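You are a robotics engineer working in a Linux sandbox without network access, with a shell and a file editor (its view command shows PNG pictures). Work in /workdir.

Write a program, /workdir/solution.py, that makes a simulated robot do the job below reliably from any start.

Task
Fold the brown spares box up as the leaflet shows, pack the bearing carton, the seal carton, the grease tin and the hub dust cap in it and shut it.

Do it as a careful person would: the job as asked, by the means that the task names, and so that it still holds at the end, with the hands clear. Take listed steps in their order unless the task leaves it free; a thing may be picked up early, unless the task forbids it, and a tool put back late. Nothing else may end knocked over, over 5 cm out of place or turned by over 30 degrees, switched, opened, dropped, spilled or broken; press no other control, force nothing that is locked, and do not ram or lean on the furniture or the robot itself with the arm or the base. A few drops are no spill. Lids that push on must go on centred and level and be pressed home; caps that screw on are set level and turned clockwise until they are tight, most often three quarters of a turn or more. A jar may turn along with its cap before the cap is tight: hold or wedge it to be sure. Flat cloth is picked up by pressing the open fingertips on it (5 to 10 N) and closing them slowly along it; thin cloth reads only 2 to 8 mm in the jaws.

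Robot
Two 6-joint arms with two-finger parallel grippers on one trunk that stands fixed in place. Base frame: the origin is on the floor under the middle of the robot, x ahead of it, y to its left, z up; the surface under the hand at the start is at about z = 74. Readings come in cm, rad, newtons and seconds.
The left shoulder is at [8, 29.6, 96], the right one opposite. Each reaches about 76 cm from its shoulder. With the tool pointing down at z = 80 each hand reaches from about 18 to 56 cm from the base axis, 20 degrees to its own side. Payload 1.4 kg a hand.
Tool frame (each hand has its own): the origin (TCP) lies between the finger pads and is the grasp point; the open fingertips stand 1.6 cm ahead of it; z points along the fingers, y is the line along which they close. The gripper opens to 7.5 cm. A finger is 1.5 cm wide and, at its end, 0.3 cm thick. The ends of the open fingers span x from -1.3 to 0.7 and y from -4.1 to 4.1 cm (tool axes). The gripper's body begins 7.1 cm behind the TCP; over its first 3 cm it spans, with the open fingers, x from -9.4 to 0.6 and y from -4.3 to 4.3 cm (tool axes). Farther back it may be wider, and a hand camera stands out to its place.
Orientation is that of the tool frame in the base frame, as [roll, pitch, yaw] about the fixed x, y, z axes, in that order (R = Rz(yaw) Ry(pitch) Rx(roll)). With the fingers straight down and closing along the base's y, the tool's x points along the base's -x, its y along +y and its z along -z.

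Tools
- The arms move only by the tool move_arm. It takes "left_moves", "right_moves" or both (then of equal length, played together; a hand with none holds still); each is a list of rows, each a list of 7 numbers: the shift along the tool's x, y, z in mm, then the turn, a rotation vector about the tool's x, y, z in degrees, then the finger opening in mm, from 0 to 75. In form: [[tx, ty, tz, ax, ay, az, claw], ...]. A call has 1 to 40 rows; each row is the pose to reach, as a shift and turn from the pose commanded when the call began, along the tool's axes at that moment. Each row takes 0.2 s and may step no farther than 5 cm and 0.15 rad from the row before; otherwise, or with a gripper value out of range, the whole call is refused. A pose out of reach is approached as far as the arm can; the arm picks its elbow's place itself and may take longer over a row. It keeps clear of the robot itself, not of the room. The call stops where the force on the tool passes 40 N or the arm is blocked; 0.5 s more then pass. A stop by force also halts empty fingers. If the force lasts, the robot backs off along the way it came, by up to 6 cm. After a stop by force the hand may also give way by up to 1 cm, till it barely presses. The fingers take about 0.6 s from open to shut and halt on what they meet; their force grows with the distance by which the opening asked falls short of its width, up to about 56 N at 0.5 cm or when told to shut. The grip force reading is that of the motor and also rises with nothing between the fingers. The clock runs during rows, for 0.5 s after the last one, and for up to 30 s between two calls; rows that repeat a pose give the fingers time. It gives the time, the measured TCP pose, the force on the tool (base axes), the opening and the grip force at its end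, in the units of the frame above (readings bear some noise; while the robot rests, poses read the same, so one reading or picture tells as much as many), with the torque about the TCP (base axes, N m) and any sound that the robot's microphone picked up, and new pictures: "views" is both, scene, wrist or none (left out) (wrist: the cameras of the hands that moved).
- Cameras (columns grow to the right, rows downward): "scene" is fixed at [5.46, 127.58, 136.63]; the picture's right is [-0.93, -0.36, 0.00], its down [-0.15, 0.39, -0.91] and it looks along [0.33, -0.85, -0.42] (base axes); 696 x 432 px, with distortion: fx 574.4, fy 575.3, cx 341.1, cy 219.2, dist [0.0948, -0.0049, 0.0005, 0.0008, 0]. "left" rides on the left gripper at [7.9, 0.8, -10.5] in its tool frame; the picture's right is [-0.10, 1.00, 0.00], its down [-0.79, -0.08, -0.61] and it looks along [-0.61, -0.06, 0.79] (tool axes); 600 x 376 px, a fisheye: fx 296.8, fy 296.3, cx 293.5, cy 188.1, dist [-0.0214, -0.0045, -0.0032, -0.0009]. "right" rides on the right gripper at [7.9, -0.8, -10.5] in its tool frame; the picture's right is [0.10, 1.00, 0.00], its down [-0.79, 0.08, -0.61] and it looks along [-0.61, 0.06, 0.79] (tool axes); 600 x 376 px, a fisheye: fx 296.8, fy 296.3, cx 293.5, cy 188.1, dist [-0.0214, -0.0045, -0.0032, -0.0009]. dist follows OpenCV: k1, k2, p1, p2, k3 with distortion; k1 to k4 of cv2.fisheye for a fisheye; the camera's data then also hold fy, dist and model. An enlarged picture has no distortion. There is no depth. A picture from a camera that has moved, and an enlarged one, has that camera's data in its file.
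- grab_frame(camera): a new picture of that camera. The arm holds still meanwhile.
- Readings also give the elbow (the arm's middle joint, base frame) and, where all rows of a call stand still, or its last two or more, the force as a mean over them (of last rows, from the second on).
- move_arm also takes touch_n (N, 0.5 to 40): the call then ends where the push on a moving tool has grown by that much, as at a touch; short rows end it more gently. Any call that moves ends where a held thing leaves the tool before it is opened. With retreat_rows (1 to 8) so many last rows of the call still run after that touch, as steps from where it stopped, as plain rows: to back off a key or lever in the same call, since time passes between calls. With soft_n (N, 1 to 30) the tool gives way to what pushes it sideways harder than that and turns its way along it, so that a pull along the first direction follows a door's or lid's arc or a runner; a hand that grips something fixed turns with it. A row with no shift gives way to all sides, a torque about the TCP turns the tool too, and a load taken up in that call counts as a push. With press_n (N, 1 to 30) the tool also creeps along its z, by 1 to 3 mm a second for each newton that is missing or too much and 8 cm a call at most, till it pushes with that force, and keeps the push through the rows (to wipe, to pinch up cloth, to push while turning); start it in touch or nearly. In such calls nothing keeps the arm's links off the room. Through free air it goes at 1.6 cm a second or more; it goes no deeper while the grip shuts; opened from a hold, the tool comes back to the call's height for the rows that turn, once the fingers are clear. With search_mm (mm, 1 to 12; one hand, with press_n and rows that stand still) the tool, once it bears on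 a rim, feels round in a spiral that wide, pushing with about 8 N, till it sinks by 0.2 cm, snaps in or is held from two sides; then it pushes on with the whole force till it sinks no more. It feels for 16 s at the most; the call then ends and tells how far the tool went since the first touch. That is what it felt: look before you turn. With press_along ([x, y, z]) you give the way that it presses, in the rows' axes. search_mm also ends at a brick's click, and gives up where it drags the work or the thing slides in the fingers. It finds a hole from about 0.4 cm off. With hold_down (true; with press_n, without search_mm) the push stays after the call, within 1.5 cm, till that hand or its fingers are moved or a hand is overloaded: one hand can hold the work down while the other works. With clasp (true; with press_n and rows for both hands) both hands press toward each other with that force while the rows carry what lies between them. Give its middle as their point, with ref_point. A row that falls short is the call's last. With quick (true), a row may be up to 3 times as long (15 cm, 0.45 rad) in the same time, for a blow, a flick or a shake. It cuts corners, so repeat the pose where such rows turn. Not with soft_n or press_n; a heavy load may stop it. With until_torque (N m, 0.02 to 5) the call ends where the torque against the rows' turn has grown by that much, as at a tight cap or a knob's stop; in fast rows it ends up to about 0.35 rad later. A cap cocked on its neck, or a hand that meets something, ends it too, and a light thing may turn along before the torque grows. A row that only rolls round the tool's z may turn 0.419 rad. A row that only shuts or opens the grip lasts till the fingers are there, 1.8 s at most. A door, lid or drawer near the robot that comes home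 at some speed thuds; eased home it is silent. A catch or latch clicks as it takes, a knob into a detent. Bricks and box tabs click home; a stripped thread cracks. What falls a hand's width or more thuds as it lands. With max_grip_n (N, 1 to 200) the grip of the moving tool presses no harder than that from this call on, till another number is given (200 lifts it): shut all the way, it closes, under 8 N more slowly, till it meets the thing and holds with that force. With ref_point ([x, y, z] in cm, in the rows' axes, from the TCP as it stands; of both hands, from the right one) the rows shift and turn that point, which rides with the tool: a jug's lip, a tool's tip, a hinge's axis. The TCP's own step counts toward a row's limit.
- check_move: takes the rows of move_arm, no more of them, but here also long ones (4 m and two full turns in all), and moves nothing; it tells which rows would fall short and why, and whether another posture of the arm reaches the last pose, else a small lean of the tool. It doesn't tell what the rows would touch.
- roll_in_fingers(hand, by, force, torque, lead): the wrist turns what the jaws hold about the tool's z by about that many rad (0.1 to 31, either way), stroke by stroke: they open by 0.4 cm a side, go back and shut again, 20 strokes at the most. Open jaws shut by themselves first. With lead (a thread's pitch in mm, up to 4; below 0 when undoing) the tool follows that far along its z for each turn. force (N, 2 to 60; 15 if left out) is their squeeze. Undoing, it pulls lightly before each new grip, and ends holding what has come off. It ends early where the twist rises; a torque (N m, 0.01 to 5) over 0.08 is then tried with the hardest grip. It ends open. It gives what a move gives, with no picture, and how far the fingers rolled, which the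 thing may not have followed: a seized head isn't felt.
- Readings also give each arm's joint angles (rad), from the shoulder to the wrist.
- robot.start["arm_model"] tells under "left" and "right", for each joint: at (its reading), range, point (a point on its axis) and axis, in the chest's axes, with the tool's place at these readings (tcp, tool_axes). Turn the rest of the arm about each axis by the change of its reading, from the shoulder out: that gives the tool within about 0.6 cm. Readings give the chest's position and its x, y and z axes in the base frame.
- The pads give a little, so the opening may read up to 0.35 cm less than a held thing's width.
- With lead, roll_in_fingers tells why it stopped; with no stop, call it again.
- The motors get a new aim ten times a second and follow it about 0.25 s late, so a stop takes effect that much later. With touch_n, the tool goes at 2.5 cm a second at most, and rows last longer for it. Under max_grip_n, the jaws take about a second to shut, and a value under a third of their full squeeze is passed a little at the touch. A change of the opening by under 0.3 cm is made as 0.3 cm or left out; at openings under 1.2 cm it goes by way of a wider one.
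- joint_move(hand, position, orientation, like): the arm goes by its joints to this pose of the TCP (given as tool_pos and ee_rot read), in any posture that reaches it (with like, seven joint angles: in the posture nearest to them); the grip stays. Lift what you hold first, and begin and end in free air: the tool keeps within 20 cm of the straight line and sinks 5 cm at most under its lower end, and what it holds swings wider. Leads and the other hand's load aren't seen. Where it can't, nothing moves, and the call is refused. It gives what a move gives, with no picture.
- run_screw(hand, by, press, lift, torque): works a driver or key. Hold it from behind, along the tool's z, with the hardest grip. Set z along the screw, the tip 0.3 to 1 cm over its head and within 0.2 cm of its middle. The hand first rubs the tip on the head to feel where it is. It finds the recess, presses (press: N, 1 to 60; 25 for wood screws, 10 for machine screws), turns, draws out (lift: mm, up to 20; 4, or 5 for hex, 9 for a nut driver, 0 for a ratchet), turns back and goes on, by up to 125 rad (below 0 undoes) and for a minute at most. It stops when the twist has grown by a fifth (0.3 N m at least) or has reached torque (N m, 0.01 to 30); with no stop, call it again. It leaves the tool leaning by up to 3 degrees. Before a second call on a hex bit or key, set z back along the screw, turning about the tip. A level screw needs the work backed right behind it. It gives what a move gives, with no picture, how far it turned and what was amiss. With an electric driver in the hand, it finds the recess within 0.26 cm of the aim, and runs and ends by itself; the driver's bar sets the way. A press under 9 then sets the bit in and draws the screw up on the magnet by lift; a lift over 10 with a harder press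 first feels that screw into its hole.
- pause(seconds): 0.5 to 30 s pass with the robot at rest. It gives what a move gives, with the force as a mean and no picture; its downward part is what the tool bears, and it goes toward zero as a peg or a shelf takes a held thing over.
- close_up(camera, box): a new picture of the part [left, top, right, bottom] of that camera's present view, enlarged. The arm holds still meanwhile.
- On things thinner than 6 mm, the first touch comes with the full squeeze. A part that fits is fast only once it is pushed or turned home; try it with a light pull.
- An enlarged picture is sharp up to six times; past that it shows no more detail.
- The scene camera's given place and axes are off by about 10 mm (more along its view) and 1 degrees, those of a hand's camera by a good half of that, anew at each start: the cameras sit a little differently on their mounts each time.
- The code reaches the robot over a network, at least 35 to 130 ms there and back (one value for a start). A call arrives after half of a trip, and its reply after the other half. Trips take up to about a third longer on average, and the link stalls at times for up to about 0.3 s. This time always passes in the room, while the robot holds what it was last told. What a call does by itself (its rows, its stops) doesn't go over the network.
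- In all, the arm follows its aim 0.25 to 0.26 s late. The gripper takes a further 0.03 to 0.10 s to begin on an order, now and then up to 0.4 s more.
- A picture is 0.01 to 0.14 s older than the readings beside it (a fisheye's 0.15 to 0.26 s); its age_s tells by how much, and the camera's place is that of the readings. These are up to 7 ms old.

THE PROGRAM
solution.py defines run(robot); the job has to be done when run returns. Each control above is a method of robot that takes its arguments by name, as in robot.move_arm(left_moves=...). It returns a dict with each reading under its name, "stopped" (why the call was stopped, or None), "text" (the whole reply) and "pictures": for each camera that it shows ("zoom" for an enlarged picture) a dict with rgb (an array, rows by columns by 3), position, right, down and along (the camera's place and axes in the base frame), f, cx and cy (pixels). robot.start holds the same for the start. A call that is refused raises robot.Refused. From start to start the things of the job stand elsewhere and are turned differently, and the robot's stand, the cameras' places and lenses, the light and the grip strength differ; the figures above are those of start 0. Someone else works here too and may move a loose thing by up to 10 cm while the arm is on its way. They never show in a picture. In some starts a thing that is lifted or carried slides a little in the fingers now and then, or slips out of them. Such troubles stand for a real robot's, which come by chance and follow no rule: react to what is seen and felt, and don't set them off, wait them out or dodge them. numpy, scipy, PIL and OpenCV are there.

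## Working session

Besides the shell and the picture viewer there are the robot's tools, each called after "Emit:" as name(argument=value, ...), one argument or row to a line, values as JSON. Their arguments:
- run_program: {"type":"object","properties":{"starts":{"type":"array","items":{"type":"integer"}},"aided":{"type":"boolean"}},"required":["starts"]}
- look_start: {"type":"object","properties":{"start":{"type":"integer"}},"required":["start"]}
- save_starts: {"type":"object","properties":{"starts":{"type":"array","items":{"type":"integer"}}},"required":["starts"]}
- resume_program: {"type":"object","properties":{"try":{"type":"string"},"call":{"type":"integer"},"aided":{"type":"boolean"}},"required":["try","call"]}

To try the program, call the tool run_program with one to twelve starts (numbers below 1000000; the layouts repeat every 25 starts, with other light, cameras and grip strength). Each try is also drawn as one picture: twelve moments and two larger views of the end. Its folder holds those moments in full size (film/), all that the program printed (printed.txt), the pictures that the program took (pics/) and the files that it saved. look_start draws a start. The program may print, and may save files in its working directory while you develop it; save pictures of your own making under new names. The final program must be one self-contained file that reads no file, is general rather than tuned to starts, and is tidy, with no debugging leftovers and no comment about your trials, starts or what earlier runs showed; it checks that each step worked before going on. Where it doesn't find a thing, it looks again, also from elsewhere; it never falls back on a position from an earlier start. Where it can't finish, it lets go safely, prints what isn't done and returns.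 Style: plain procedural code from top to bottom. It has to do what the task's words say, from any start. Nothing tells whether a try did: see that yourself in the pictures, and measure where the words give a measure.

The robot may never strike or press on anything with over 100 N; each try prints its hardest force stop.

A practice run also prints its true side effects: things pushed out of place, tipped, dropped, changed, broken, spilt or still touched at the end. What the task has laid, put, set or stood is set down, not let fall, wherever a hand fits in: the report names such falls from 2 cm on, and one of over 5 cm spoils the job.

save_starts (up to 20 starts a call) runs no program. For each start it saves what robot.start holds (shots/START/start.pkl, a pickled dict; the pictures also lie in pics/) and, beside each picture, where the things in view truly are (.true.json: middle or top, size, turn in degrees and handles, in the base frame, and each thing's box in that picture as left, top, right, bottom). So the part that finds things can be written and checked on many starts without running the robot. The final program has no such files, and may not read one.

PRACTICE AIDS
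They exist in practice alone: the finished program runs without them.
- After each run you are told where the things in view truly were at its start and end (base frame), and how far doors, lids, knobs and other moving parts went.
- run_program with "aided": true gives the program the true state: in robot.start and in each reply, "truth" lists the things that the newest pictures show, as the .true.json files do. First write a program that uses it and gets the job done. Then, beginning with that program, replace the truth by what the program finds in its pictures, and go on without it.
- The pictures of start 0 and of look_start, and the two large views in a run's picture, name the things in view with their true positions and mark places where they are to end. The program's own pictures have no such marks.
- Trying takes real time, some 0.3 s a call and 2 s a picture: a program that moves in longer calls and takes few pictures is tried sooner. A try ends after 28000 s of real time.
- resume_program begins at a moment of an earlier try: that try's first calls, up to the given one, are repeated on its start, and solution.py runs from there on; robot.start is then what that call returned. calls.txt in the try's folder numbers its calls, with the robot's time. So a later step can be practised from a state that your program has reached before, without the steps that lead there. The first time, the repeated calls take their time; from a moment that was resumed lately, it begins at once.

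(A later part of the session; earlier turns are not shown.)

```bash
cd /workdir && cat src/d_fold.py
```

```text
# ---------------------------------------------------------------- hand poses in the box frame

def aim_at(at, along, camera, point=(0, 0, 1.6)):
    """Pose of a tool that points along a way, its camera to one side and its point at a place (all box frame)."""
    z = unit(along)
    x = unit(camera - np.dot(camera, z) * z)
    return box_frame() @ pose(at, np.column_stack([x, BOX["mirror"] * np.cross(z, x), z])) @ pose(-np.asarray(point, float))


def slant(toward, degrees):
    """A way that leans from straight down toward a level way."""
    return np.sin(np.radians(degrees)) * unit(toward) - np.cos(np.radians(degrees)) * Z


def astride(way, at, tilt, point=(0, 0, 1.6)):
    """Pose of jaws that close across a crease, the fingers tilted outward over it and leaning along it."""
    along = slant(way["out"], tilt) * np.cos(np.radians(way["lean"])) + way["toward"] * np.sin(np.radians(way["lean"]))
    return aim_at(at + way["shift"] * way["toward"], along, -way["toward"], point)


def inner_tip(way, width):
    """The middle of the rounded end of the finger that is on the floor panel's side, in the tool frame."""
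    side = -np.sign(astride(way, 0 * Z, 0)[:3, 1] @ from_box(way["out"]))
    return np.array([0.5 * np.sign(way["lean"]), side * (width / 2 + 0.16), 1.44])


def outer_tip(way, width):
    return inner_tip(way, width) * [1, -1, 1]


def on_panel(name, angle, inside):
    """The point so far inside the free edge of a panel that is folded by the angle."""
    panel, angles = PANELS[name], dict.fromkeys(PANELS, 0.0)
    angles[name] = angle
    return carry(panel_frames(angles)[name], panel["crease"] + (panel["length"] - inside) * panel["out"])


def box_dots(skip=()):
    frames = panel_frames(BOX["angles"])
    return np.vstack([carry(box_frame() @ frames[name], panel["dots"]) for name, panel in PANELS.items() if name not in skip])


def room(hand, tool, dots):
    """How well a pose suits an arm: the least of its margins to joint ends, the robot's body, the table and the dots."""
    q = joint_angles(hand, tool @ ARM[hand]["warp"])
    balls = np.vstack([HAND_BALLS, (-8.4, 0, -5.2, 1.5)])
    link = about(Z, -SIDE[hand] * np.degrees(q[0])) @ about(Y, np.degrees(sum(q[1:4]))) @ Z
    centres = np.vstack([carry(tool, balls[:, :3]), carry(tool, [-4.4, 0, -16.63]) - 7.4 * link])
    radii = np.r_[balls[:, 3], 3.5]
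    body = np.hypot(np.maximum(centres[:, 0] - BODY_FRONT, 0), np.maximum(centres[:, 2] - BODY_TOP, 0)) - radii
    things = cdist(centres, dots).min(1) - radii
    return min(25 * (slack(q) - 0.05), body.min() - 2, 5 * (np.min(centres[:, 2] - radii) - TABLE - 0.4), 4 * (things.min() - 0.4))


def best_way(name, spots, places, leans, lean_cost):
    """The hand, its side, lean and place along a crease that leave the most room at the spots (point, tilt)."""
    out, best = PANELS[name]["out"], dict(margin=-99)
    shifts = [box_frame(place) @ inverse(box_frame()) for place in places]
    dots = [carry(shift, box_dots(skip=(name, "inner wall"))) for shift in shifts]
    aside = 4 if name.endswith("side") else 2
    for hand, toward, lean, shift in product(HANDS, (np.cross(out, Z), np.cross(Z, out)), leans, (0, aside, -aside)):
        way = dict(hand=hand, out=out, toward=toward, lean=lean, shift=shift)
        cost, margin = lean_cost * abs(lean) + 0.1 * abs(shift), 6
        for (at, tilt), i in product(spots, range(len(places))):
            if margin - cost > best["margin"]:
                margin = min(margin, room(hand, shifts[i] @ astride(way, at, tilt), dots[i]))
        if margin - cost > best["margin"]:
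            best = dict(way, margin=margin - cost)
    show(name, best)  # dev
    return best


def come_over(way, tool, grip):
    """Send the other hand to its rest, bring this one to a pose over the box and see that the box is still there."""
    if way.get("margin", 0) < -4:
        raise Failed("the panel is out of reach")
    to_rest(OTHER[way["hand"]])
    swing(way["hand"], tool, grip, rest=2)
    check_box(way["hand"])


def expect_card(hand):
    if not 0.08 < opening(hand) < 0.9:
        raise Failed(f"the {hand} hand missed the card")


def hold_down(hand, at, force, along, camera, check=False):
    """Press the shut fingertips on a point of the box and leave them there."""
    tool = aim_at(np.asarray(at, float), along, camera)
    swing(hand, raised(tool, 8), 0, rest=2)
    if check:
        check_box(hand)
    go({hand: [raised(tool, 1)]})
    go({hand: [tool] + [(tool, 0, -share * force * Z) for share in (0.3, 0.6, 1)]}, speed=4)


def let_go(hand):
    tool = ARM[hand]["aim"]
    go({hand: [(tool, 0, 0 * Z), raised(tool, 1), raised(backed(tool, 7), 1)]})


# ---------------------------------------------------------------- sliding the box to where the hands reach a step best

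# Where the box lies (x, y, turn) for each step, for a lid that lies to the right.
STATIONS = FOR_SIDES, FOR_FRONT, FOR_WINGS, FOR_LID = (42, -3, 134), (40, 4.5, 167), (30.3, 18, 226), (39, 2.5, 202)


def change_to(station):
    """The slide and turn that bring the box to a station."""
    x, y, yaw = station
    change = np.array([x, y, yaw] if BOX["mirror"] > 0 else [x, -y, 180 - yaw]) - BOX["place"]
    return np.r_[change[:2], wrap(change[2])]


def swept_ground():
    """Points on the table that the box passes over on its way through all the stations."""
    stops = [BOX["place"]] + [BOX["place"] + change_to(station) for station in STATIONS]
    flat = np.vstack([panel["dots"] for panel in PANELS.values()])
    return cKDTree(np.vstack([carry(box_frame(place), flat)[:, :2] for a, b in zip(stops, stops[1:]) for place in np.linspace(a, b, 8)]))


def is_at(station):
    change = change_to(station)
    return np.linalg.norm(change[:2]) < 2 and abs(change[2]) < 4.5


def slide_flat(change):
    """Press a fingertip on each end of the flat blank and slide it along the table."""
    spots = [[(0, -17.7), (11.4, -12), (-11.4, -12), (0, -11.8)], [(0, 34), (-10.4, 26), (10.4, 26), (0, 28), (0, 20)]]
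    dots, paths = box_dots(), {}
    for share in (1, 0.7, 0.4):
        places, paths = [BOX["place"] + part * change for part in np.linspace(0, share, 7)], {}
        for hand, choices in zip(BOX["hands"], spots):
            for spot in choices:
                tips = [carry(box_frame(place), (*spot, 0.3)) for place in places]
                path = [hand_pose(hand, tip, np.clip(2.5 * (span(hand, tip) - 40), 0, 40)) for tip in tips]
                if hand not in paths and min(room(hand, tool, dots) for tool in path) > 1:
                    paths[hand] = path
                    print("  slide", hand, spot, share)  # dev
        if len(paths) == 2:
            break
    else:
        raise Failed("the flat box is out of reach")
    to_rest(HANDS[1])
    for hand, path in paths.items():
        swing(hand, raised(path[0], 4), 0)
    go({hand: [raised(path[0], 1), path[0], (path[0], 0, -8 * Z)] for hand, path in paths.items()}, speed=4)
    for hand, path in paths.items():
        ways = np.gradient([tool[:3, 3] for tool in path], axis=0)
        paths[hand] = [(tool, 0, 3.5 * way / (np.linalg.norm(way) + 0.1) - 8 * Z) for tool, way in zip(path, ways)]
    go(paths, speed=6, rest=2)
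    go({hand: [(path[-1][0], 0, 0 * Z), raised(path[-1][0], 5)] for hand, path in paths.items()})
    BOX["place"] = BOX["place"] + 0.85 * share * change


def slide_to(station):
    """Slide the box to a station: by a side wall, once one stands."""
    change = change_to(station)
    handles = [name for name in ("near side", "far side") if BOX["angles"][name] > 55]
    if not handles:
        return slide_flat(change)
    places, ways = [BOX["place"] + share * change for share in np.linspace(0, 1, 9)], []
    for name in handles:
        at, tilt = on_panel(name, BOX["angles"][name], 2), BOX["angles"][name] - 90
        ways.append(dict(best_way(name, [(at, tilt), (at + 5 * Z, tilt)], places[::4], (0, 15, -15, 30), 0.04), at=at, tilt=tilt))
    way = max(ways, key=lambda way: way["margin"])
    hand, tool = way["hand"], astride(way, way["at"], way["tilt"])
    come_over(way, raised(backed(tool, 3.5), 2), 35)
    go({hand: [backed(tool, 3.5), tool, (tool, 0)]}, speed=6, rest=2, max_grip_n=200)
    expect_card(hand)
    path = [box_frame(place) @ inverse(box_frame()) @ tool for place in places]
    BOX["place"] = places[-1]
    go({hand: [raised(tool, 0.15) for tool in path] + path[-1:]}, speed=9, rest=2)
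    go({hand: [(path[-1], 30), backed(path[-1], 5)]})


# ---------------------------------------------------------------- folding a panel whose neighbour lies on the table

def pinch_up(name):
    """Press one fingertip on the neighbour, close the other on the panel's edge and tilt the hand, which lifts the edge."""
    length, edge, start = PANELS[name]["length"], on_panel(name, 0, 0), on_panel(name, 0, 3.5)
    way = best_way(name, [(on_panel(name, 57, length / 2), 57), (start + 5 * Z, -5), (start, -5)], [BOX["place"]], (0, 10, -10, 20), 0.1)
    hand, inward, width, shut = way["hand"], -from_box(way["out"]), min(length + 1.4, 6.9), 10 * length - 7
    wide, firm = width + 0.6, 26 - 2 * min(ARM[hand]["stops"], 2)

    def at(height, tilt, width, inside):
        return astride(way, edge - (inside + 0.16) * way["out"] + height * Z, tilt, inner_tip(way, width))

    come_over(way, at(5.5, -5, wide, width), 10 * wide)
    ARM[hand]["touch"] = inner_tip(way, 3)
    go({hand: [at(1.2, -5, wide, width)]})
    go({hand: [at(0.5, -4.5, wide, width)] + [(at(0.4, -3.5, wide, width), 10 * wide, -push * Z) for push in (6, 13, 19, firm - 3)]},
       speed=3, rest=1)
    go({hand: [(at(0.4, -3.5, width, width), shut)]}, speed=30, rest=5, max_grip_n=20)
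    for tilt, press, push, rest in ((3, firm, 7, 0), (11, firm, 7, 0), (20, firm, 5, 3), (40, 20, 1, 0), (57, 14, 0, 1), (30, 12, 0, 0)):
        width = opening(hand)
        ARM[hand]["touch"] = inner_tip(way, width)
        go({hand: [(at(0.3, tilt, width, width + 0.008 * min(tilt, 44)), shut, push * inward - press * Z)]}, speed=4, rest=rest)
        if tilt == 57: tell("pinched", hand)  # dev
        if opening(hand) < shut / 10 + 0.08:
            break
    width = opening(hand)
    go({hand: [(at(0.3, tilt, width, width + 0.3), 10 * width + 2, -8 * Z), (at(0.3, tilt, width + 1.5, width + 0.3), 10 * width + 15),
               (at(0.4, tilt, width + 1.5, width + 0.3), 10 * width + 15, 0 * Z), at(4.5, 10, width + 1.5, width + 0.3)]}, speed=6)
    ARM[hand]["touch"] = 1.6 * Z


def face_grip(name, way, angle):
    """Pose that holds a panel by its faces at an angle; below 68 degrees the jaws scissor it."""
    tilt = max(angle - 90, -22)
    across = 2.0 * np.sin(np.radians(90 + tilt - angle))
    return astride(way, on_panel(name, angle, 2.0) + across / 2 * slant(way["out"], 90 + tilt), tilt)


def grip_and_bend(name, way, most):
    """Take a lifted panel by its faces and bend it to the angle most."""
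    hand, begin, press = way["hand"], BOX["angles"][name], -6 * Z
    tool, width = face_grip(name, way, begin), 20 * np.sin(np.radians(max(68 - begin, 0)))
    come_over(way, raised(backed(tool, 2.5), 3), width + 16)
    go({hand: [backed(tool, 2.5), tool]}, speed=5, rest=1)
    go({hand: [(tool, width + 3), (tool, 0, press / 2)]}, speed=4, rest=1, max_grip_n=20)
    go({hand: [(face_grip(name, way, angle), 0, press) for angle in np.linspace(begin, max(begin, 68), 7)[1:]]}, speed=4, rest=2, max_grip_n=200)
    expect_card(hand)
    go({hand: [face_grip(name, way, angle) for angle in np.linspace(max(begin, 68), most, 10)[1:]]}, speed=7, rest=3)


def crease(name, force):
    """Bend a lifted panel right over and bear down on it, so that it springs back only to upright."""
    most, last, begin = 150, 93, BOX["angles"][name]
    first = (on_panel(name, begin, 1.2), max(begin - 90, -22))
    spots = [(on_panel(name, most, 2), most - 90), (first[0] + 4 * Z, first[1]), first, (on_panel(name, 105, 2), 15)]
    way = best_way(name, spots, [BOX["place"]], (0, 15, -15, 30), 0.04)
    hand, inward = way["hand"], -from_box(way["out"])
    grip_and_bend(name, way, most)
    tool = face_grip(name, way, most)
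    go({hand: [(tool, 0, 6 * inward - 15 * Z), (tool, 0, 7 * inward - force * Z)]}, speed=5, rest=25, may_stop=True)
    tell("hard", hand)  # dev
    go({hand: [(tool, 0, -6 * Z)]})
    tool = face_grip(name, way, last)
    go({hand: [face_grip(name, way, angle) for angle in np.linspace(most, last, 6)[1:]] + [(tool, 0, 0 * Z), (tool, 35), tool, backed(tool, 4)]})
    BOX["angles"].update({other: -17 for other, panel in PANELS.items() if panel["parent"] == name}, **{name: 88})


# ---------------------------------------------------------------- the ears

def ear_grip(name, angle, flip):
    """Pose that holds an ear by its faces from above, the camera toward the ear's end (flip 1) or its crease (-1)."""
    panel = PANELS[name]
    frame = panel_frames({**BOX["angles"], name: angle, panel["parent"]: 87})[name]
    up = PANELS[panel["parent"]]["out"]
    at = carry(frame, panel["crease"] + (3.8 + 0.5 * flip) * panel["out"] + 0.8 * up)
    return aim_at(at, frame[:3, :3] @ -up, flip * frame[:3, :3] @ panel["out"])


def turn_ear(name, hand):
    """Roll an ear inward. A back ear is bent farther and for longer, since the back wall can't push it in."""
    most, rest = (162, 25) if "back" in name else (152, 3)
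    begin, dots, best = BOX["angles"][name], box_dots(), (0, 0)
    for flip in (1, -1):
        for angle in np.linspace(begin, most, 60):
            tool = ear_grip(name, angle, flip)
            if min(room(hand, tool, dots), room(hand, raised(tool, 3), dots)) < 0:
                break
            best = max(best, (angle, flip))
    most, flip = best
    print("  ear", name, hand, flip, round(most))  # dev
    if most < 125:
        raise Failed(f"the {name} is out of reach")
    tool = ear_grip(name, begin, flip)
    swing(hand, raised(tool, 6), 32, rest=0)
    go({hand: [backed(tool, 2.5), tool, (tool, 0)]}, speed=6, rest=2, max_grip_n=200)
    expect_card(hand)
    go({hand: [ear_grip(name, angle, flip) for angle in np.linspace(begin, most, 16)[1:]]}, speed=9, rest=rest)
    tell("ear", hand)  # dev
    BOX["angles"][name] = most - 72
    tool = ear_grip(name, most - 66, flip)
    go({hand: [ear_grip(name, angle, flip) for angle in np.linspace(most, most - 66, 7)[1:]] + [(tool, 24), tool, backed(tool, 5)]}, speed=9)


def turn_ears(names, hand):
    """Turn ears in with one hand while the other holds the end of the box that is on its own side."""
    holder = OTHER[hand]
    at = np.array([0, -11 if holder == BOX["hands"][0] else 29, 0.3])
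    to_rest(hand)
    hold_down(holder, at, 10, slant(-at[1] * Y, 20), carry(inverse(box_frame()), [6, 30 * SIDE[holder], TABLE]) - at, check=True)
    for name in names:
        turn_ear(name, hand)
    let_go(holder)


# ---------------------------------------------------------------- the front wall

def front_way(shift):
    return dict(hand=BOX["hands"][0], out=-Y, toward=-X, lean=0, shift=shift)


def hold_floor():
    hold_down(BOX["hands"][1], (1.5, 2.8, 0.3), 22, slant(-Y, 25), X)


def raise_front():
    """Bend the inner wall over, then pull the front wall upright by it."""
    way = front_way(0)
    hand = way["hand"]

    def grip(front, total):
        frame = panel_frames({**BOX["angles"], "front wall": front, "wall top": 0, "inner wall": total - front})["inner wall"]
        return astride(way, carry(frame, [0, -18.24, 0.15]), total - 90)

    grip_and_bend("inner wall", way, 120)
    go({hand: [(grip(0, total), 0, 0 * Z) for total in (110, 100)]})
    BOX["angles"]["inner wall"] = 100
    hold_floor()
    for low, high, push in ((0, 30, 4 * Z), (30, 88, 4 * from_box(Y) + 4 * Z)):
        go({hand: [(grip(front, 100 + front / 22), 0, push) for front in np.linspace(low, high, 7)[1:]]}, speed=6, rest=1)
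    tell("front up", hand)  # dev
    tool = grip(55, 112)
    go({hand: [(grip(77, 107), 0, 0 * Z), grip(66, 109), tool, (tool, 45), tool, backed(tool, 4.5)]})
    BOX["angles"].update({"front wall": 40, "inner wall": 56})
    let_go(OTHER[hand])


def roll_over():
    """Push the front wall upright with one finger, roll the inner wall down with the other and press till the tabs click."""
    way, inward = front_way(-4), from_box(Y)
    hand = way["hand"]

    def at(y, z, tilt, width, push=0, down=0, lean=0):
        tool = astride(dict(way, lean=lean), np.array([0, y - 9.15, z]), tilt, outer_tip(way, width))
        return tool, 10 * width, push * inward - down * Z

    def rolled(angle, push, down):
        cos, sin = np.cos(np.radians(angle)), np.sin(np.radians(angle))
        outer = np.array([-0.56, 3.0])
        across = np.array([-0.52 - 3.2 * cos + 0.31 * sin, 6.11 + 3.2 * sin + 0.31 * cos]) - outer
        return at(*outer, -np.degrees(np.arctan2(across[1], across[0])), np.linalg.norm(across) - 0.32, push, down)

    to_rest(OTHER[hand])
    swing(hand, at(-9, 13, -35, 5)[0], 50, rest=2)
    check_box(hand)
    hold_floor()
    go({hand: [at(-11, 9, -45, 5), at(-10, 3.2, -52, 5), at(-6, 3.2, -52, 5, 1), at(-3, 3.2, -52, 5, 1, 1)]})
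    go({hand: [rolled(160, 1, 2)] + [rolled(angle, 0, 5 if angle < 200 else 8) for angle in range(170, 230, 10)]}, speed=4, rest=2)
    go({hand: [at(-0.4, 2.7, -5, 2.2, 1, 8)]}, speed=3, rest=1)
    go({hand: [(at(-0.3, 2.6, 0, 0.96)[0], 0, -8 * Z)]}, speed=3, rest=4, max_grip_n=200)
    tell("pinched", hand)  # dev
    STATE["clicks"] = 0
    if opening(hand) < 1.3:
        tool = at(-0.3, 1.3, 0, 0.96, lean=-18)[0]
        go({hand: [(at(-0.3, 1.8, 0, 0.96, lean=-10)[0], 13, -3 * Z)]}, speed=4, rest=1)
        ARM[hand]["touch"] = np.array([-8.5, 0, -6.1])
        go({hand: [(tool, 13, -force * Z) for force in (8, 18, 25)]}, speed=3, rest=2)
        for grip in (7.5, 7, 6, 0, 0):
            if STATE["clicks"] < 2:
                go({hand: [(tool, grip)]}, speed=30, rest=5)
                go({hand: [(tool, 13)]}, speed=30, rest=5)
                tell(f"cycle {grip}", hand)  # dev
        go({hand: [(tool, 13, 0 * Z)]}, speed=5)
        ARM[hand]["touch"] = 1.6 * Z
    tool = ARM[hand]["aim"]
    go({hand: [(tool, 30, 0 * Z), raised(tool, 9)]})
    if STATE["clicks"]:
        BOX["angles"].update({"front wall": 90, "wall top": 86, "inner wall": 94, "near front ear": 90, "far front ear": 90})
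    let_go(OTHER[hand])


# ---------------------------------------------------------------- the back wall and the lid

def raise_lid():
    """Take the flap and by it fold the lid's crease, then the back wall's, then the flap's own."""
    holder, hand = BOX["hands"]
    way = dict(hand=hand, out=Y, toward=-X, lean=38, shift=0)

    def grip(back, lid, flap, pull=0):
        frames = panel_frames({**BOX["angles"], "back wall": back, "lid": lid, "lid flap": flap})
        tool = astride(way, carry(frames["lid flap"], [0, 34.3, 0.15]), back + lid + flap - 90)
        return tool, 0, pull * from_box(frames["lid"][:3, 1])

    grip_and_bend("lid flap", way, 68)
    go({hand: [grip(0, 0, 68)]})
    BOX["angles"]["lid flap"] = 68
    hold_down(holder, (0, 11.5, 0.3), 15, slant(Y, 20), about(Z, 300) @ X)
    go({hand: [(grip(0, lid, 70 - lid)[0], 0, 2 * Z) for lid in (10, 20, 30, 40, 55)]}, speed=6, rest=1)
    go({hand: [grip(0, 40, 30), grip(0, 22, 48)]}, speed=6)
    BOX["angles"].update({"lid": 22, "lid flap": 48})
    let_go(holder)
    hold_down(holder, (-2.5, -2, 0.3), 22, [0.21, 0.53, -1], about(Z, 240) @ X)
    go({hand: [grip(0, 35, 35), grip(0, 50, 20), grip(20, 50, 0, 5), grip(45, 42, -15, 4), grip(70, 32, -15, 5), grip(88, 25, -15, 6)]},
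       speed=6, rest=2)
    go({hand: [grip(65, 22, -5), grip(45, 18, 15), grip(33, 14, 40), grip(33, 14, 70), grip(33, 14, 105)]}, rest=2)
    tool = grip(36, 18, 55)[0]
    go({hand: [tool, (tool, 35), tool, backed(tool, 5)]})
    BOX["angles"].update({"back wall": 24, "lid": 23, "lid flap": 51})
    let_go(holder)


def shut_lid():
    """One hand pushes the back wall and the lid over and backs them; the other tucks the flap in and presses the lid home."""
    front, rear = BOX["hands"]
    forward, way = -from_box(Y), dict(out=Y, toward=-X, lean=0, shift=0)
    leaning = dict(way, lean=25)

    def behind(y, z, tilt, width=0, push=0):
        return astride(leaning, np.array([0, y, z]), tilt, inner_tip(leaning, width)), 10 * width, push * forward

    def backing(y, tilt, push):
        return astride(leaning, np.array([0, y, 3.4]), tilt, outer_tip(leaning, 7.3)), 73, push * forward

    def fork(lid, flap, push=0):
        frames = panel_frames({**BOX["angles"], "back wall": 90, "lid": lid, "lid flap": flap})
        lower = carry(frames["lid flap"], [0, 34.75, -0.16])
        across = carry(frames["lid"], [0, 30.25, -0.16]) - lower
        width = np.linalg.norm(across) - 0.32
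        tool = astride(way, lower, np.degrees(np.arctan2(across[2], across[1])), inner_tip(way, width))
        return tool, 10 * width, push * from_box(frames["lid flap"][:3, 2])

    def on_top(z, tilt, width, down):
        return astride(way, np.array([0, -6.3, z]), tilt, outer_tip(way, width)), 10 * width, -down * Z

    stop = astride(way, np.array([0, -9.6, 3.5]), 55)
    come_over(dict(hand=front), raised(backed(stop, 4), 5), 0)
    swing(rear, behind(33, 11, -52)[0], 0)
    go({front: [backed(stop, 3), stop], rear: [behind(28, 7.5, -66), behind(19, 7.5, -70)]})
    go({front: [stop, (stop, 0, -1.5 * forward)], rear: [behind(14, 8.5, -68, 0, 2), behind(9.2, 10, -68, 0, 2)]}, speed=6, rest=1)
    go({rear: [backing(12, -68, 1), backing(9.6, -66, 2), backing(9.5, -44, 2)]}, speed=4, rest=1)
    tell("backed")  # dev
    flap = min(BOX["angles"]["lid flap"], 52)
    go({front: [(backed(stop, 6), 40, 0 * Z), raised(backed(stop, 6), 11), raised(fork(54, flap)[0], 3)]})
    steps = ((63, flap, 0), (65, 78, 2.5), (69, 98, 4.5), (71, 104, 5), (78, 103, 4.5))
    go({front: [fork(*step) for step in steps], rear: [backing(9.5, -44, 1 + 0.6 * step[2]) for step in steps]}, speed=3, rest=1)
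    tell("tucked", front)  # dev
    go({front: [on_top(8.9, 20, 3.2, 1), on_top(7, 0, 2.3, 3), on_top(5.8, 0, 2.3, 8)], rear: [backing(9.5, -44, 1)]}, speed=4, rest=3)
    go({front: [on_top(6, 0, 2.3, 0), on_top(22, 0, 2.3, 0)], rear: [behind(7, 10, -44, 7.3), behind(14, 17, -44, 7.3)]})
    BOX["angles"].update({"back wall": 89, "lid": 90, "lid flap": 88})
```

```bash
cd /workdir && cat src/e_run.py
```

```text
# ---------------------------------------------------------------- carrying the parts

def part_grip(place, heading, lean):
    """Pose of jaws round a part that lies on the table, the fingers leaning toward a heading."""
    return backed(pose([place[0], place[1], TABLE + 0.85 + 0.005 * lean], about(Z, heading) @ about(Y, -lean) @ DOWN), 1.1)


def grip_room(hand, tool, dots):
    """How well a grip suits an arm, the way in and out and the room for the open fingers counted."""
    fingers = finger_balls(7.2)
    spare = min(np.min(cdist(carry(backed(tool, back), fingers[:, :3]), dots).min(1) - fingers[:, 3]) for back in (0, 2, 4))
    return min(3, 4 * (spare + 0.5), *(room(hand, near, dots) for near in (tool, raised(tool, 3), backed(tool, 7))))


def best_grip(name):
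    """The margin, heading and lean of the best grip on a part."""
    part = PARTS[name]
    hand, place, dots = part["hand"], part["place"], obstacles(name)
    dots = np.vstack([dots[0], dots[(np.linalg.norm(dots[:, :2] - place[:2], axis=1) < 30) & (dots[:, 2] > TABLE + 0.5)]])
    home, grips = bearing(hand, place), []
    faces = place[2] + np.arange(0, 360, 90) if part["square"] else home + np.arange(-90, 91, 30)
    for face, askew, lean in product(faces, (0, 10, -10, 18, -18) if part["square"] else (0,), (12, 20, 30, 40, 48)):
        aside = abs(wrap(face + askew - home))
        if aside < 100:
            margin = grip_room(hand, part_grip(place, face + askew, lean), dots)
            grips.append((margin - 0.03 * lean - 0.1 * abs(askew) - 0.005 * aside, margin, face + askew, lean))
    return max(grips)[1:]


def pull_in(name):
    """Press on a part that is too far to grip and slide it toward the shoulder."""
    part, dots = PARTS[name], obstacles()
    hand, top = part["hand"], np.r_[part["place"][:2], TABLE + part["height"]]
    inward = -about(Z, bearing(hand, top)) @ X
    poses = [hand_pose(hand, top + 0.5 * inward, lean, 0, roll) for lean in (40, 48, 58, 68) for roll in (0, 90, -90)]
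    tool = max(poses, key=lambda tool: min(2, room(hand, tool, dots), room(hand, raised(tool, 3), dots)))
    end = pose(10 * inward) @ tool
    swing(hand, raised(tool, 3), 0)
    go({hand: [tool, (tool, 0, -5 * Z), (tool, 0, 2 * inward - 5 * Z), end, (end, 0, 0 * Z), raised(end, 4)]}, speed=5)
    part["place"][:2] += 8 * inward[:2]


def take(name):
    """Go to a part, looking again when the fingers are just above it, and grip it. Gives the grip's lean."""
    part = PARTS[name]
    hand = part["hand"]
    to_rest(OTHER[hand])
    for _ in range(5):
        if not find_part(name):
            raise Failed(f"the {name} is not where it was")
        margin, heading, lean = best_grip(name)
        print(f"  grip {name} {margin:.1f} {wrap(heading - bearing(hand, part['place'])):.0f} {lean}")  # dev
        if margin < 0 and span(hand, part["place"]) > 55:
            pull_in(name)
            continue
        if margin < -2:
            raise Failed(f"there is no room to grip the {name}")
        grip, above = part_grip(part["place"], heading, lean), 3.2 / np.cos(np.radians(lean))
        swing(hand, backed(grip, 8))
        go({hand: [backed(grip, above)]}, speed=6, rest=2)
        if sight_part(name, False):
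            grip = part_grip(part["place"], heading, lean)
            go({hand: [backed(grip, above - 0.5), grip]}, speed=6, rest=1)
            go({hand: [(grip, 0)]}, speed=30, rest=4, max_grip_n=20)
            if holds(name):
                return lean
            go({hand: [(grip, 75)]}, speed=30, rest=2)
        go({hand: [backed(grip, 8)]})
    raise Failed(f"the {name} could not be gripped")


def holds(name):
    return -0.5 < opening(PARTS[name]["hand"]) - PARTS[name]["width"] < 1.0


def set_down(name, tool):
    hand = PARTS[name]["hand"]
    go({hand: [raised(tool, 1)]}, speed=6)
    go({hand: [(tool, 0, -3 * Z)]}, speed=3, rest=2)
    held = holds(name)
    go({hand: [(tool, min(10 * PARTS[name]["width"] + 8, 75), 0 * Z)]}, speed=30, rest=2)
    go({hand: [raised(tool, 8 if span(hand, tool[:3, 3]) < 55 else 4)]})
    ARM[hand]["load"] = np.zeros((0, 4))
    if not held:
        raise Failed(f"the {name} slipped out of the fingers")


def carry_part(name, goal, height):
    """Carry a gripped part at a height to a pose and set it down; if the way is barred, put it back."""
    part, hand = PARTS[name], PARTS[name]["hand"]
    grip = ARM[hand]["aim"]
    corners = carry(inverse(grip), part_corners(name, part["place"])[::1 if part["square"] else 3])
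    ARM[hand]["load"], STATE["taking"] = np.c_[corners, np.full(len(corners), 0.3)], name
    try:
        go({hand: [raised(grip, height if span(hand, part["place"]) < 55 else 3)]})
        swing(hand, raised(goal, height), rest=2)
        if holds(name) and height > 5:
            check_box(hand)
    except Failed:
        if holds(name):
            swing(hand, raised(grip, height))
            set_down(name, grip)
        raise
    finally:
        STATE["taking"] = None
    if not holds(name):
        raise Failed(f"the {name} slipped out of the fingers")
    set_down(name, goal)
    moved = goal @ inverse(grip) @ on_table(*part["place"])
    part["place"] = np.array([moved[0, 3], moved[1, 3], np.degrees(np.arctan2(moved[1, 0], moved[0, 0]))])


def park(name):
    """Set a part down beside the robot, out of the way of the folding and within easy reach."""
    part, hand, swept = PARTS[name], PARTS[name]["hand"], swept_ground()
    if swept.query(part["place"][:2])[0] > 7 and span(hand, part["place"]) < 52:
        return
    lean = take(name)
    others = [other["place"][:2] for other in PARTS.values() if other is not part]
    dots, spots = box_dots(), []
    for spot in product(range(24, 60), SIDE[hand] * np.arange(32, 60)):
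        spare = min(swept.query(spot)[0] - 5, 1.5 * (STATE["busy"].query(spot)[0] - 3), cdist([spot], others).min() - 8,
                    0.5 * (54 - span(hand, spot)), room(hand, part_grip(spot, bearing(hand, spot), lean), dots[::20]), 4)
        spots.append((spare - 0.02 * np.linalg.norm(spot - part["place"][:2]), spot))
    spot = max(spots)[1]
    print("  park", name, np.round(max(spots)[0], 1), np.array(spot))  # dev
    carry_part(name, part_grip(spot, bearing(hand, spot), lean), 3.5)


def pack(name):
    """Set a part down in its quarter of the floor: the front hand fills the front row, the other the back row."""
    part, hand = PARTS[name], PARTS[name]["hand"]
    at = carry(inverse(box_frame()), np.r_[part["place"][:2], TABLE])
    inside = abs(at[0]) < 6 and -6.2 < at[1] < 6.5
    try:
        lean = take(name)
    except Failed:
        if not inside or not find_part(name):
            raise
        back_off()
        part["packed"] = True
        return
    in_front = hand == BOX["hands"][0]
    column = sum(other["hand"] == hand and "packed" in other for other in PARTS.values())
    spot = carry(box_frame(), [7 * column - 3.5, -3.8 if in_front else 3.4, 0])
    way = from_box(Y if in_front else -X)
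    goal = part_grip(spot, np.degrees(np.arctan2(way[1], way[0])), lean)
    below = [other["height"] for other in PARTS.values() if "packed" in other and np.linalg.norm(other["place"][:2] - spot[:2]) < 5.3]
    carry_part(name, raised(goal, 0.3 + max(below, default=0)), 7.5)
    part["packed"] = True


def move_part(name, step):
    """Do a step with a part; after a mishap find the box and the parts again and start the step anew."""
    for _ in range(5):
        try:
            return step(name)
        except Failed as failure:
            print(f"Trying again: {failure}.")
            back_off()
            look()
            survey()
    raise Failed(f"the {name} could not be moved")


# ---------------------------------------------------------------- the steps of the leaflet

EARS = ("near back ear", "near front ear", "far front ear", "far back ear")


def stand_up(name, station):
    """Fold a side wall or a lid wing upright. Like each step below, it does one thing and tells whether all was done already."""
    angle = BOX["angles"][name]
    if angle > 82:
        return True
    if not is_at(station):
        slide_to(station)
    elif angle < 16:
        pinch_up(name)
    else:
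        crease(name, 24 if name.endswith("side") else 20)


def lift_edge(name, station):
    if BOX["angles"]["inner wall" if name == "wall top" else name] > 16:
        return True
    if not is_at(station):
        slide_to(station)
    else:
        pinch_up(name)


def fold_ears():
    names = [name for name in EARS if BOX["angles"][name] < 55]
    if not names:
        return True
    if not is_at(FOR_FRONT):
        slide_to(FOR_FRONT)
    elif names == [EARS[-1]]:
        turn_ears(names, BOX["hands"][1])
    else:
        turn_ears([name for name in names if name != EARS[-1]], BOX["hands"][0])


def fold_front():
    if BOX["angles"]["front wall"] > 82 and BOX["angles"]["wall top"] > 70:
        return True
    if not is_at(FOR_FRONT):
        slide_to(FOR_FRONT)
    elif BOX["angles"]["front wall"] < 25:
        raise_front()
    else:
        roll_over()


def fold_back():
    if BOX["angles"]["back wall"] > 12 and BOX["angles"]["lid flap"] > 35:
        return True
    if not is_at(FOR_LID):
        slide_to(FOR_LID)
    else:
        raise_lid()


def shut():
    if BOX["angles"]["back wall"] > 80 and BOX["angles"]["back wall"] + BOX["angles"]["lid"] > 175:
        return True
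    if not is_at(FOR_LID):
        slide_to(FOR_LID)
    else:
        shut_lid()


def work(what, panels, step, *arguments):
    """Go on with a step, looking at the box and the panels after each move, until it is seen to be done."""
    for _ in range(9):
        try:
            if step(*arguments):
                return
        except Failed as failure:
            print(f"Trying again: {failure}.")
            back_off()
        look(*panels)
    raise Failed(f"{what} could not be done")


def do_job():
    calibrate()
    survey()
    for i, name in enumerate(sorted(PARTS, key=lambda name: -PARTS[name]["place"][1])):
        PARTS[name]["hand"] = HANDS[i // 2]
    for name in sorted(PARTS, key=lambda name: -abs(PARTS[name]["place"][1])):
        move_part(name, park)
    look()
    for side in ("near", "far"):
        work(f"the {side} side wall", (f"{side} side", f"{side} front ear", f"{side} back ear"), stand_up, f"{side} side", FOR_SIDES)
    work("lifting the inner wall", ("inner wall",), lift_edge, "wall top", FOR_SIDES)
    work("the ears", EARS, fold_ears)
    work("the front wall", ("front wall", "inner wall"), fold_front)
    for name in ("far lid wing", "near lid wing"):
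        work(f"the {name}", (name,), stand_up, name, FOR_WINGS)
    work("lifting the flap", ("lid flap",), lift_edge, "lid flap", FOR_LID)
    work("the back wall", ("back wall", "lid", "lid flap"), fold_back)
    for name in sorted(PARTS, key=lambda name: BOX["hands"].index(PARTS[name]["hand"])):
        move_part(name, pack)
    look("back wall", "lid", "lid flap")
    work("shutting the lid", ("back wall", "lid", "lid flap"), shut)


def run(robot):
    start_arms(robot)
    try:
        do_job()
        print("The box is folded, packed and shut.")
    except Failed as failure:
        print(f"Not finished: {failure}.")
        back_off()
    for hand in HANDS:
        try:
            to_rest(hand)
        except Failed as failure:
            print(f"The {hand} hand stays where it is: {failure}.")
```

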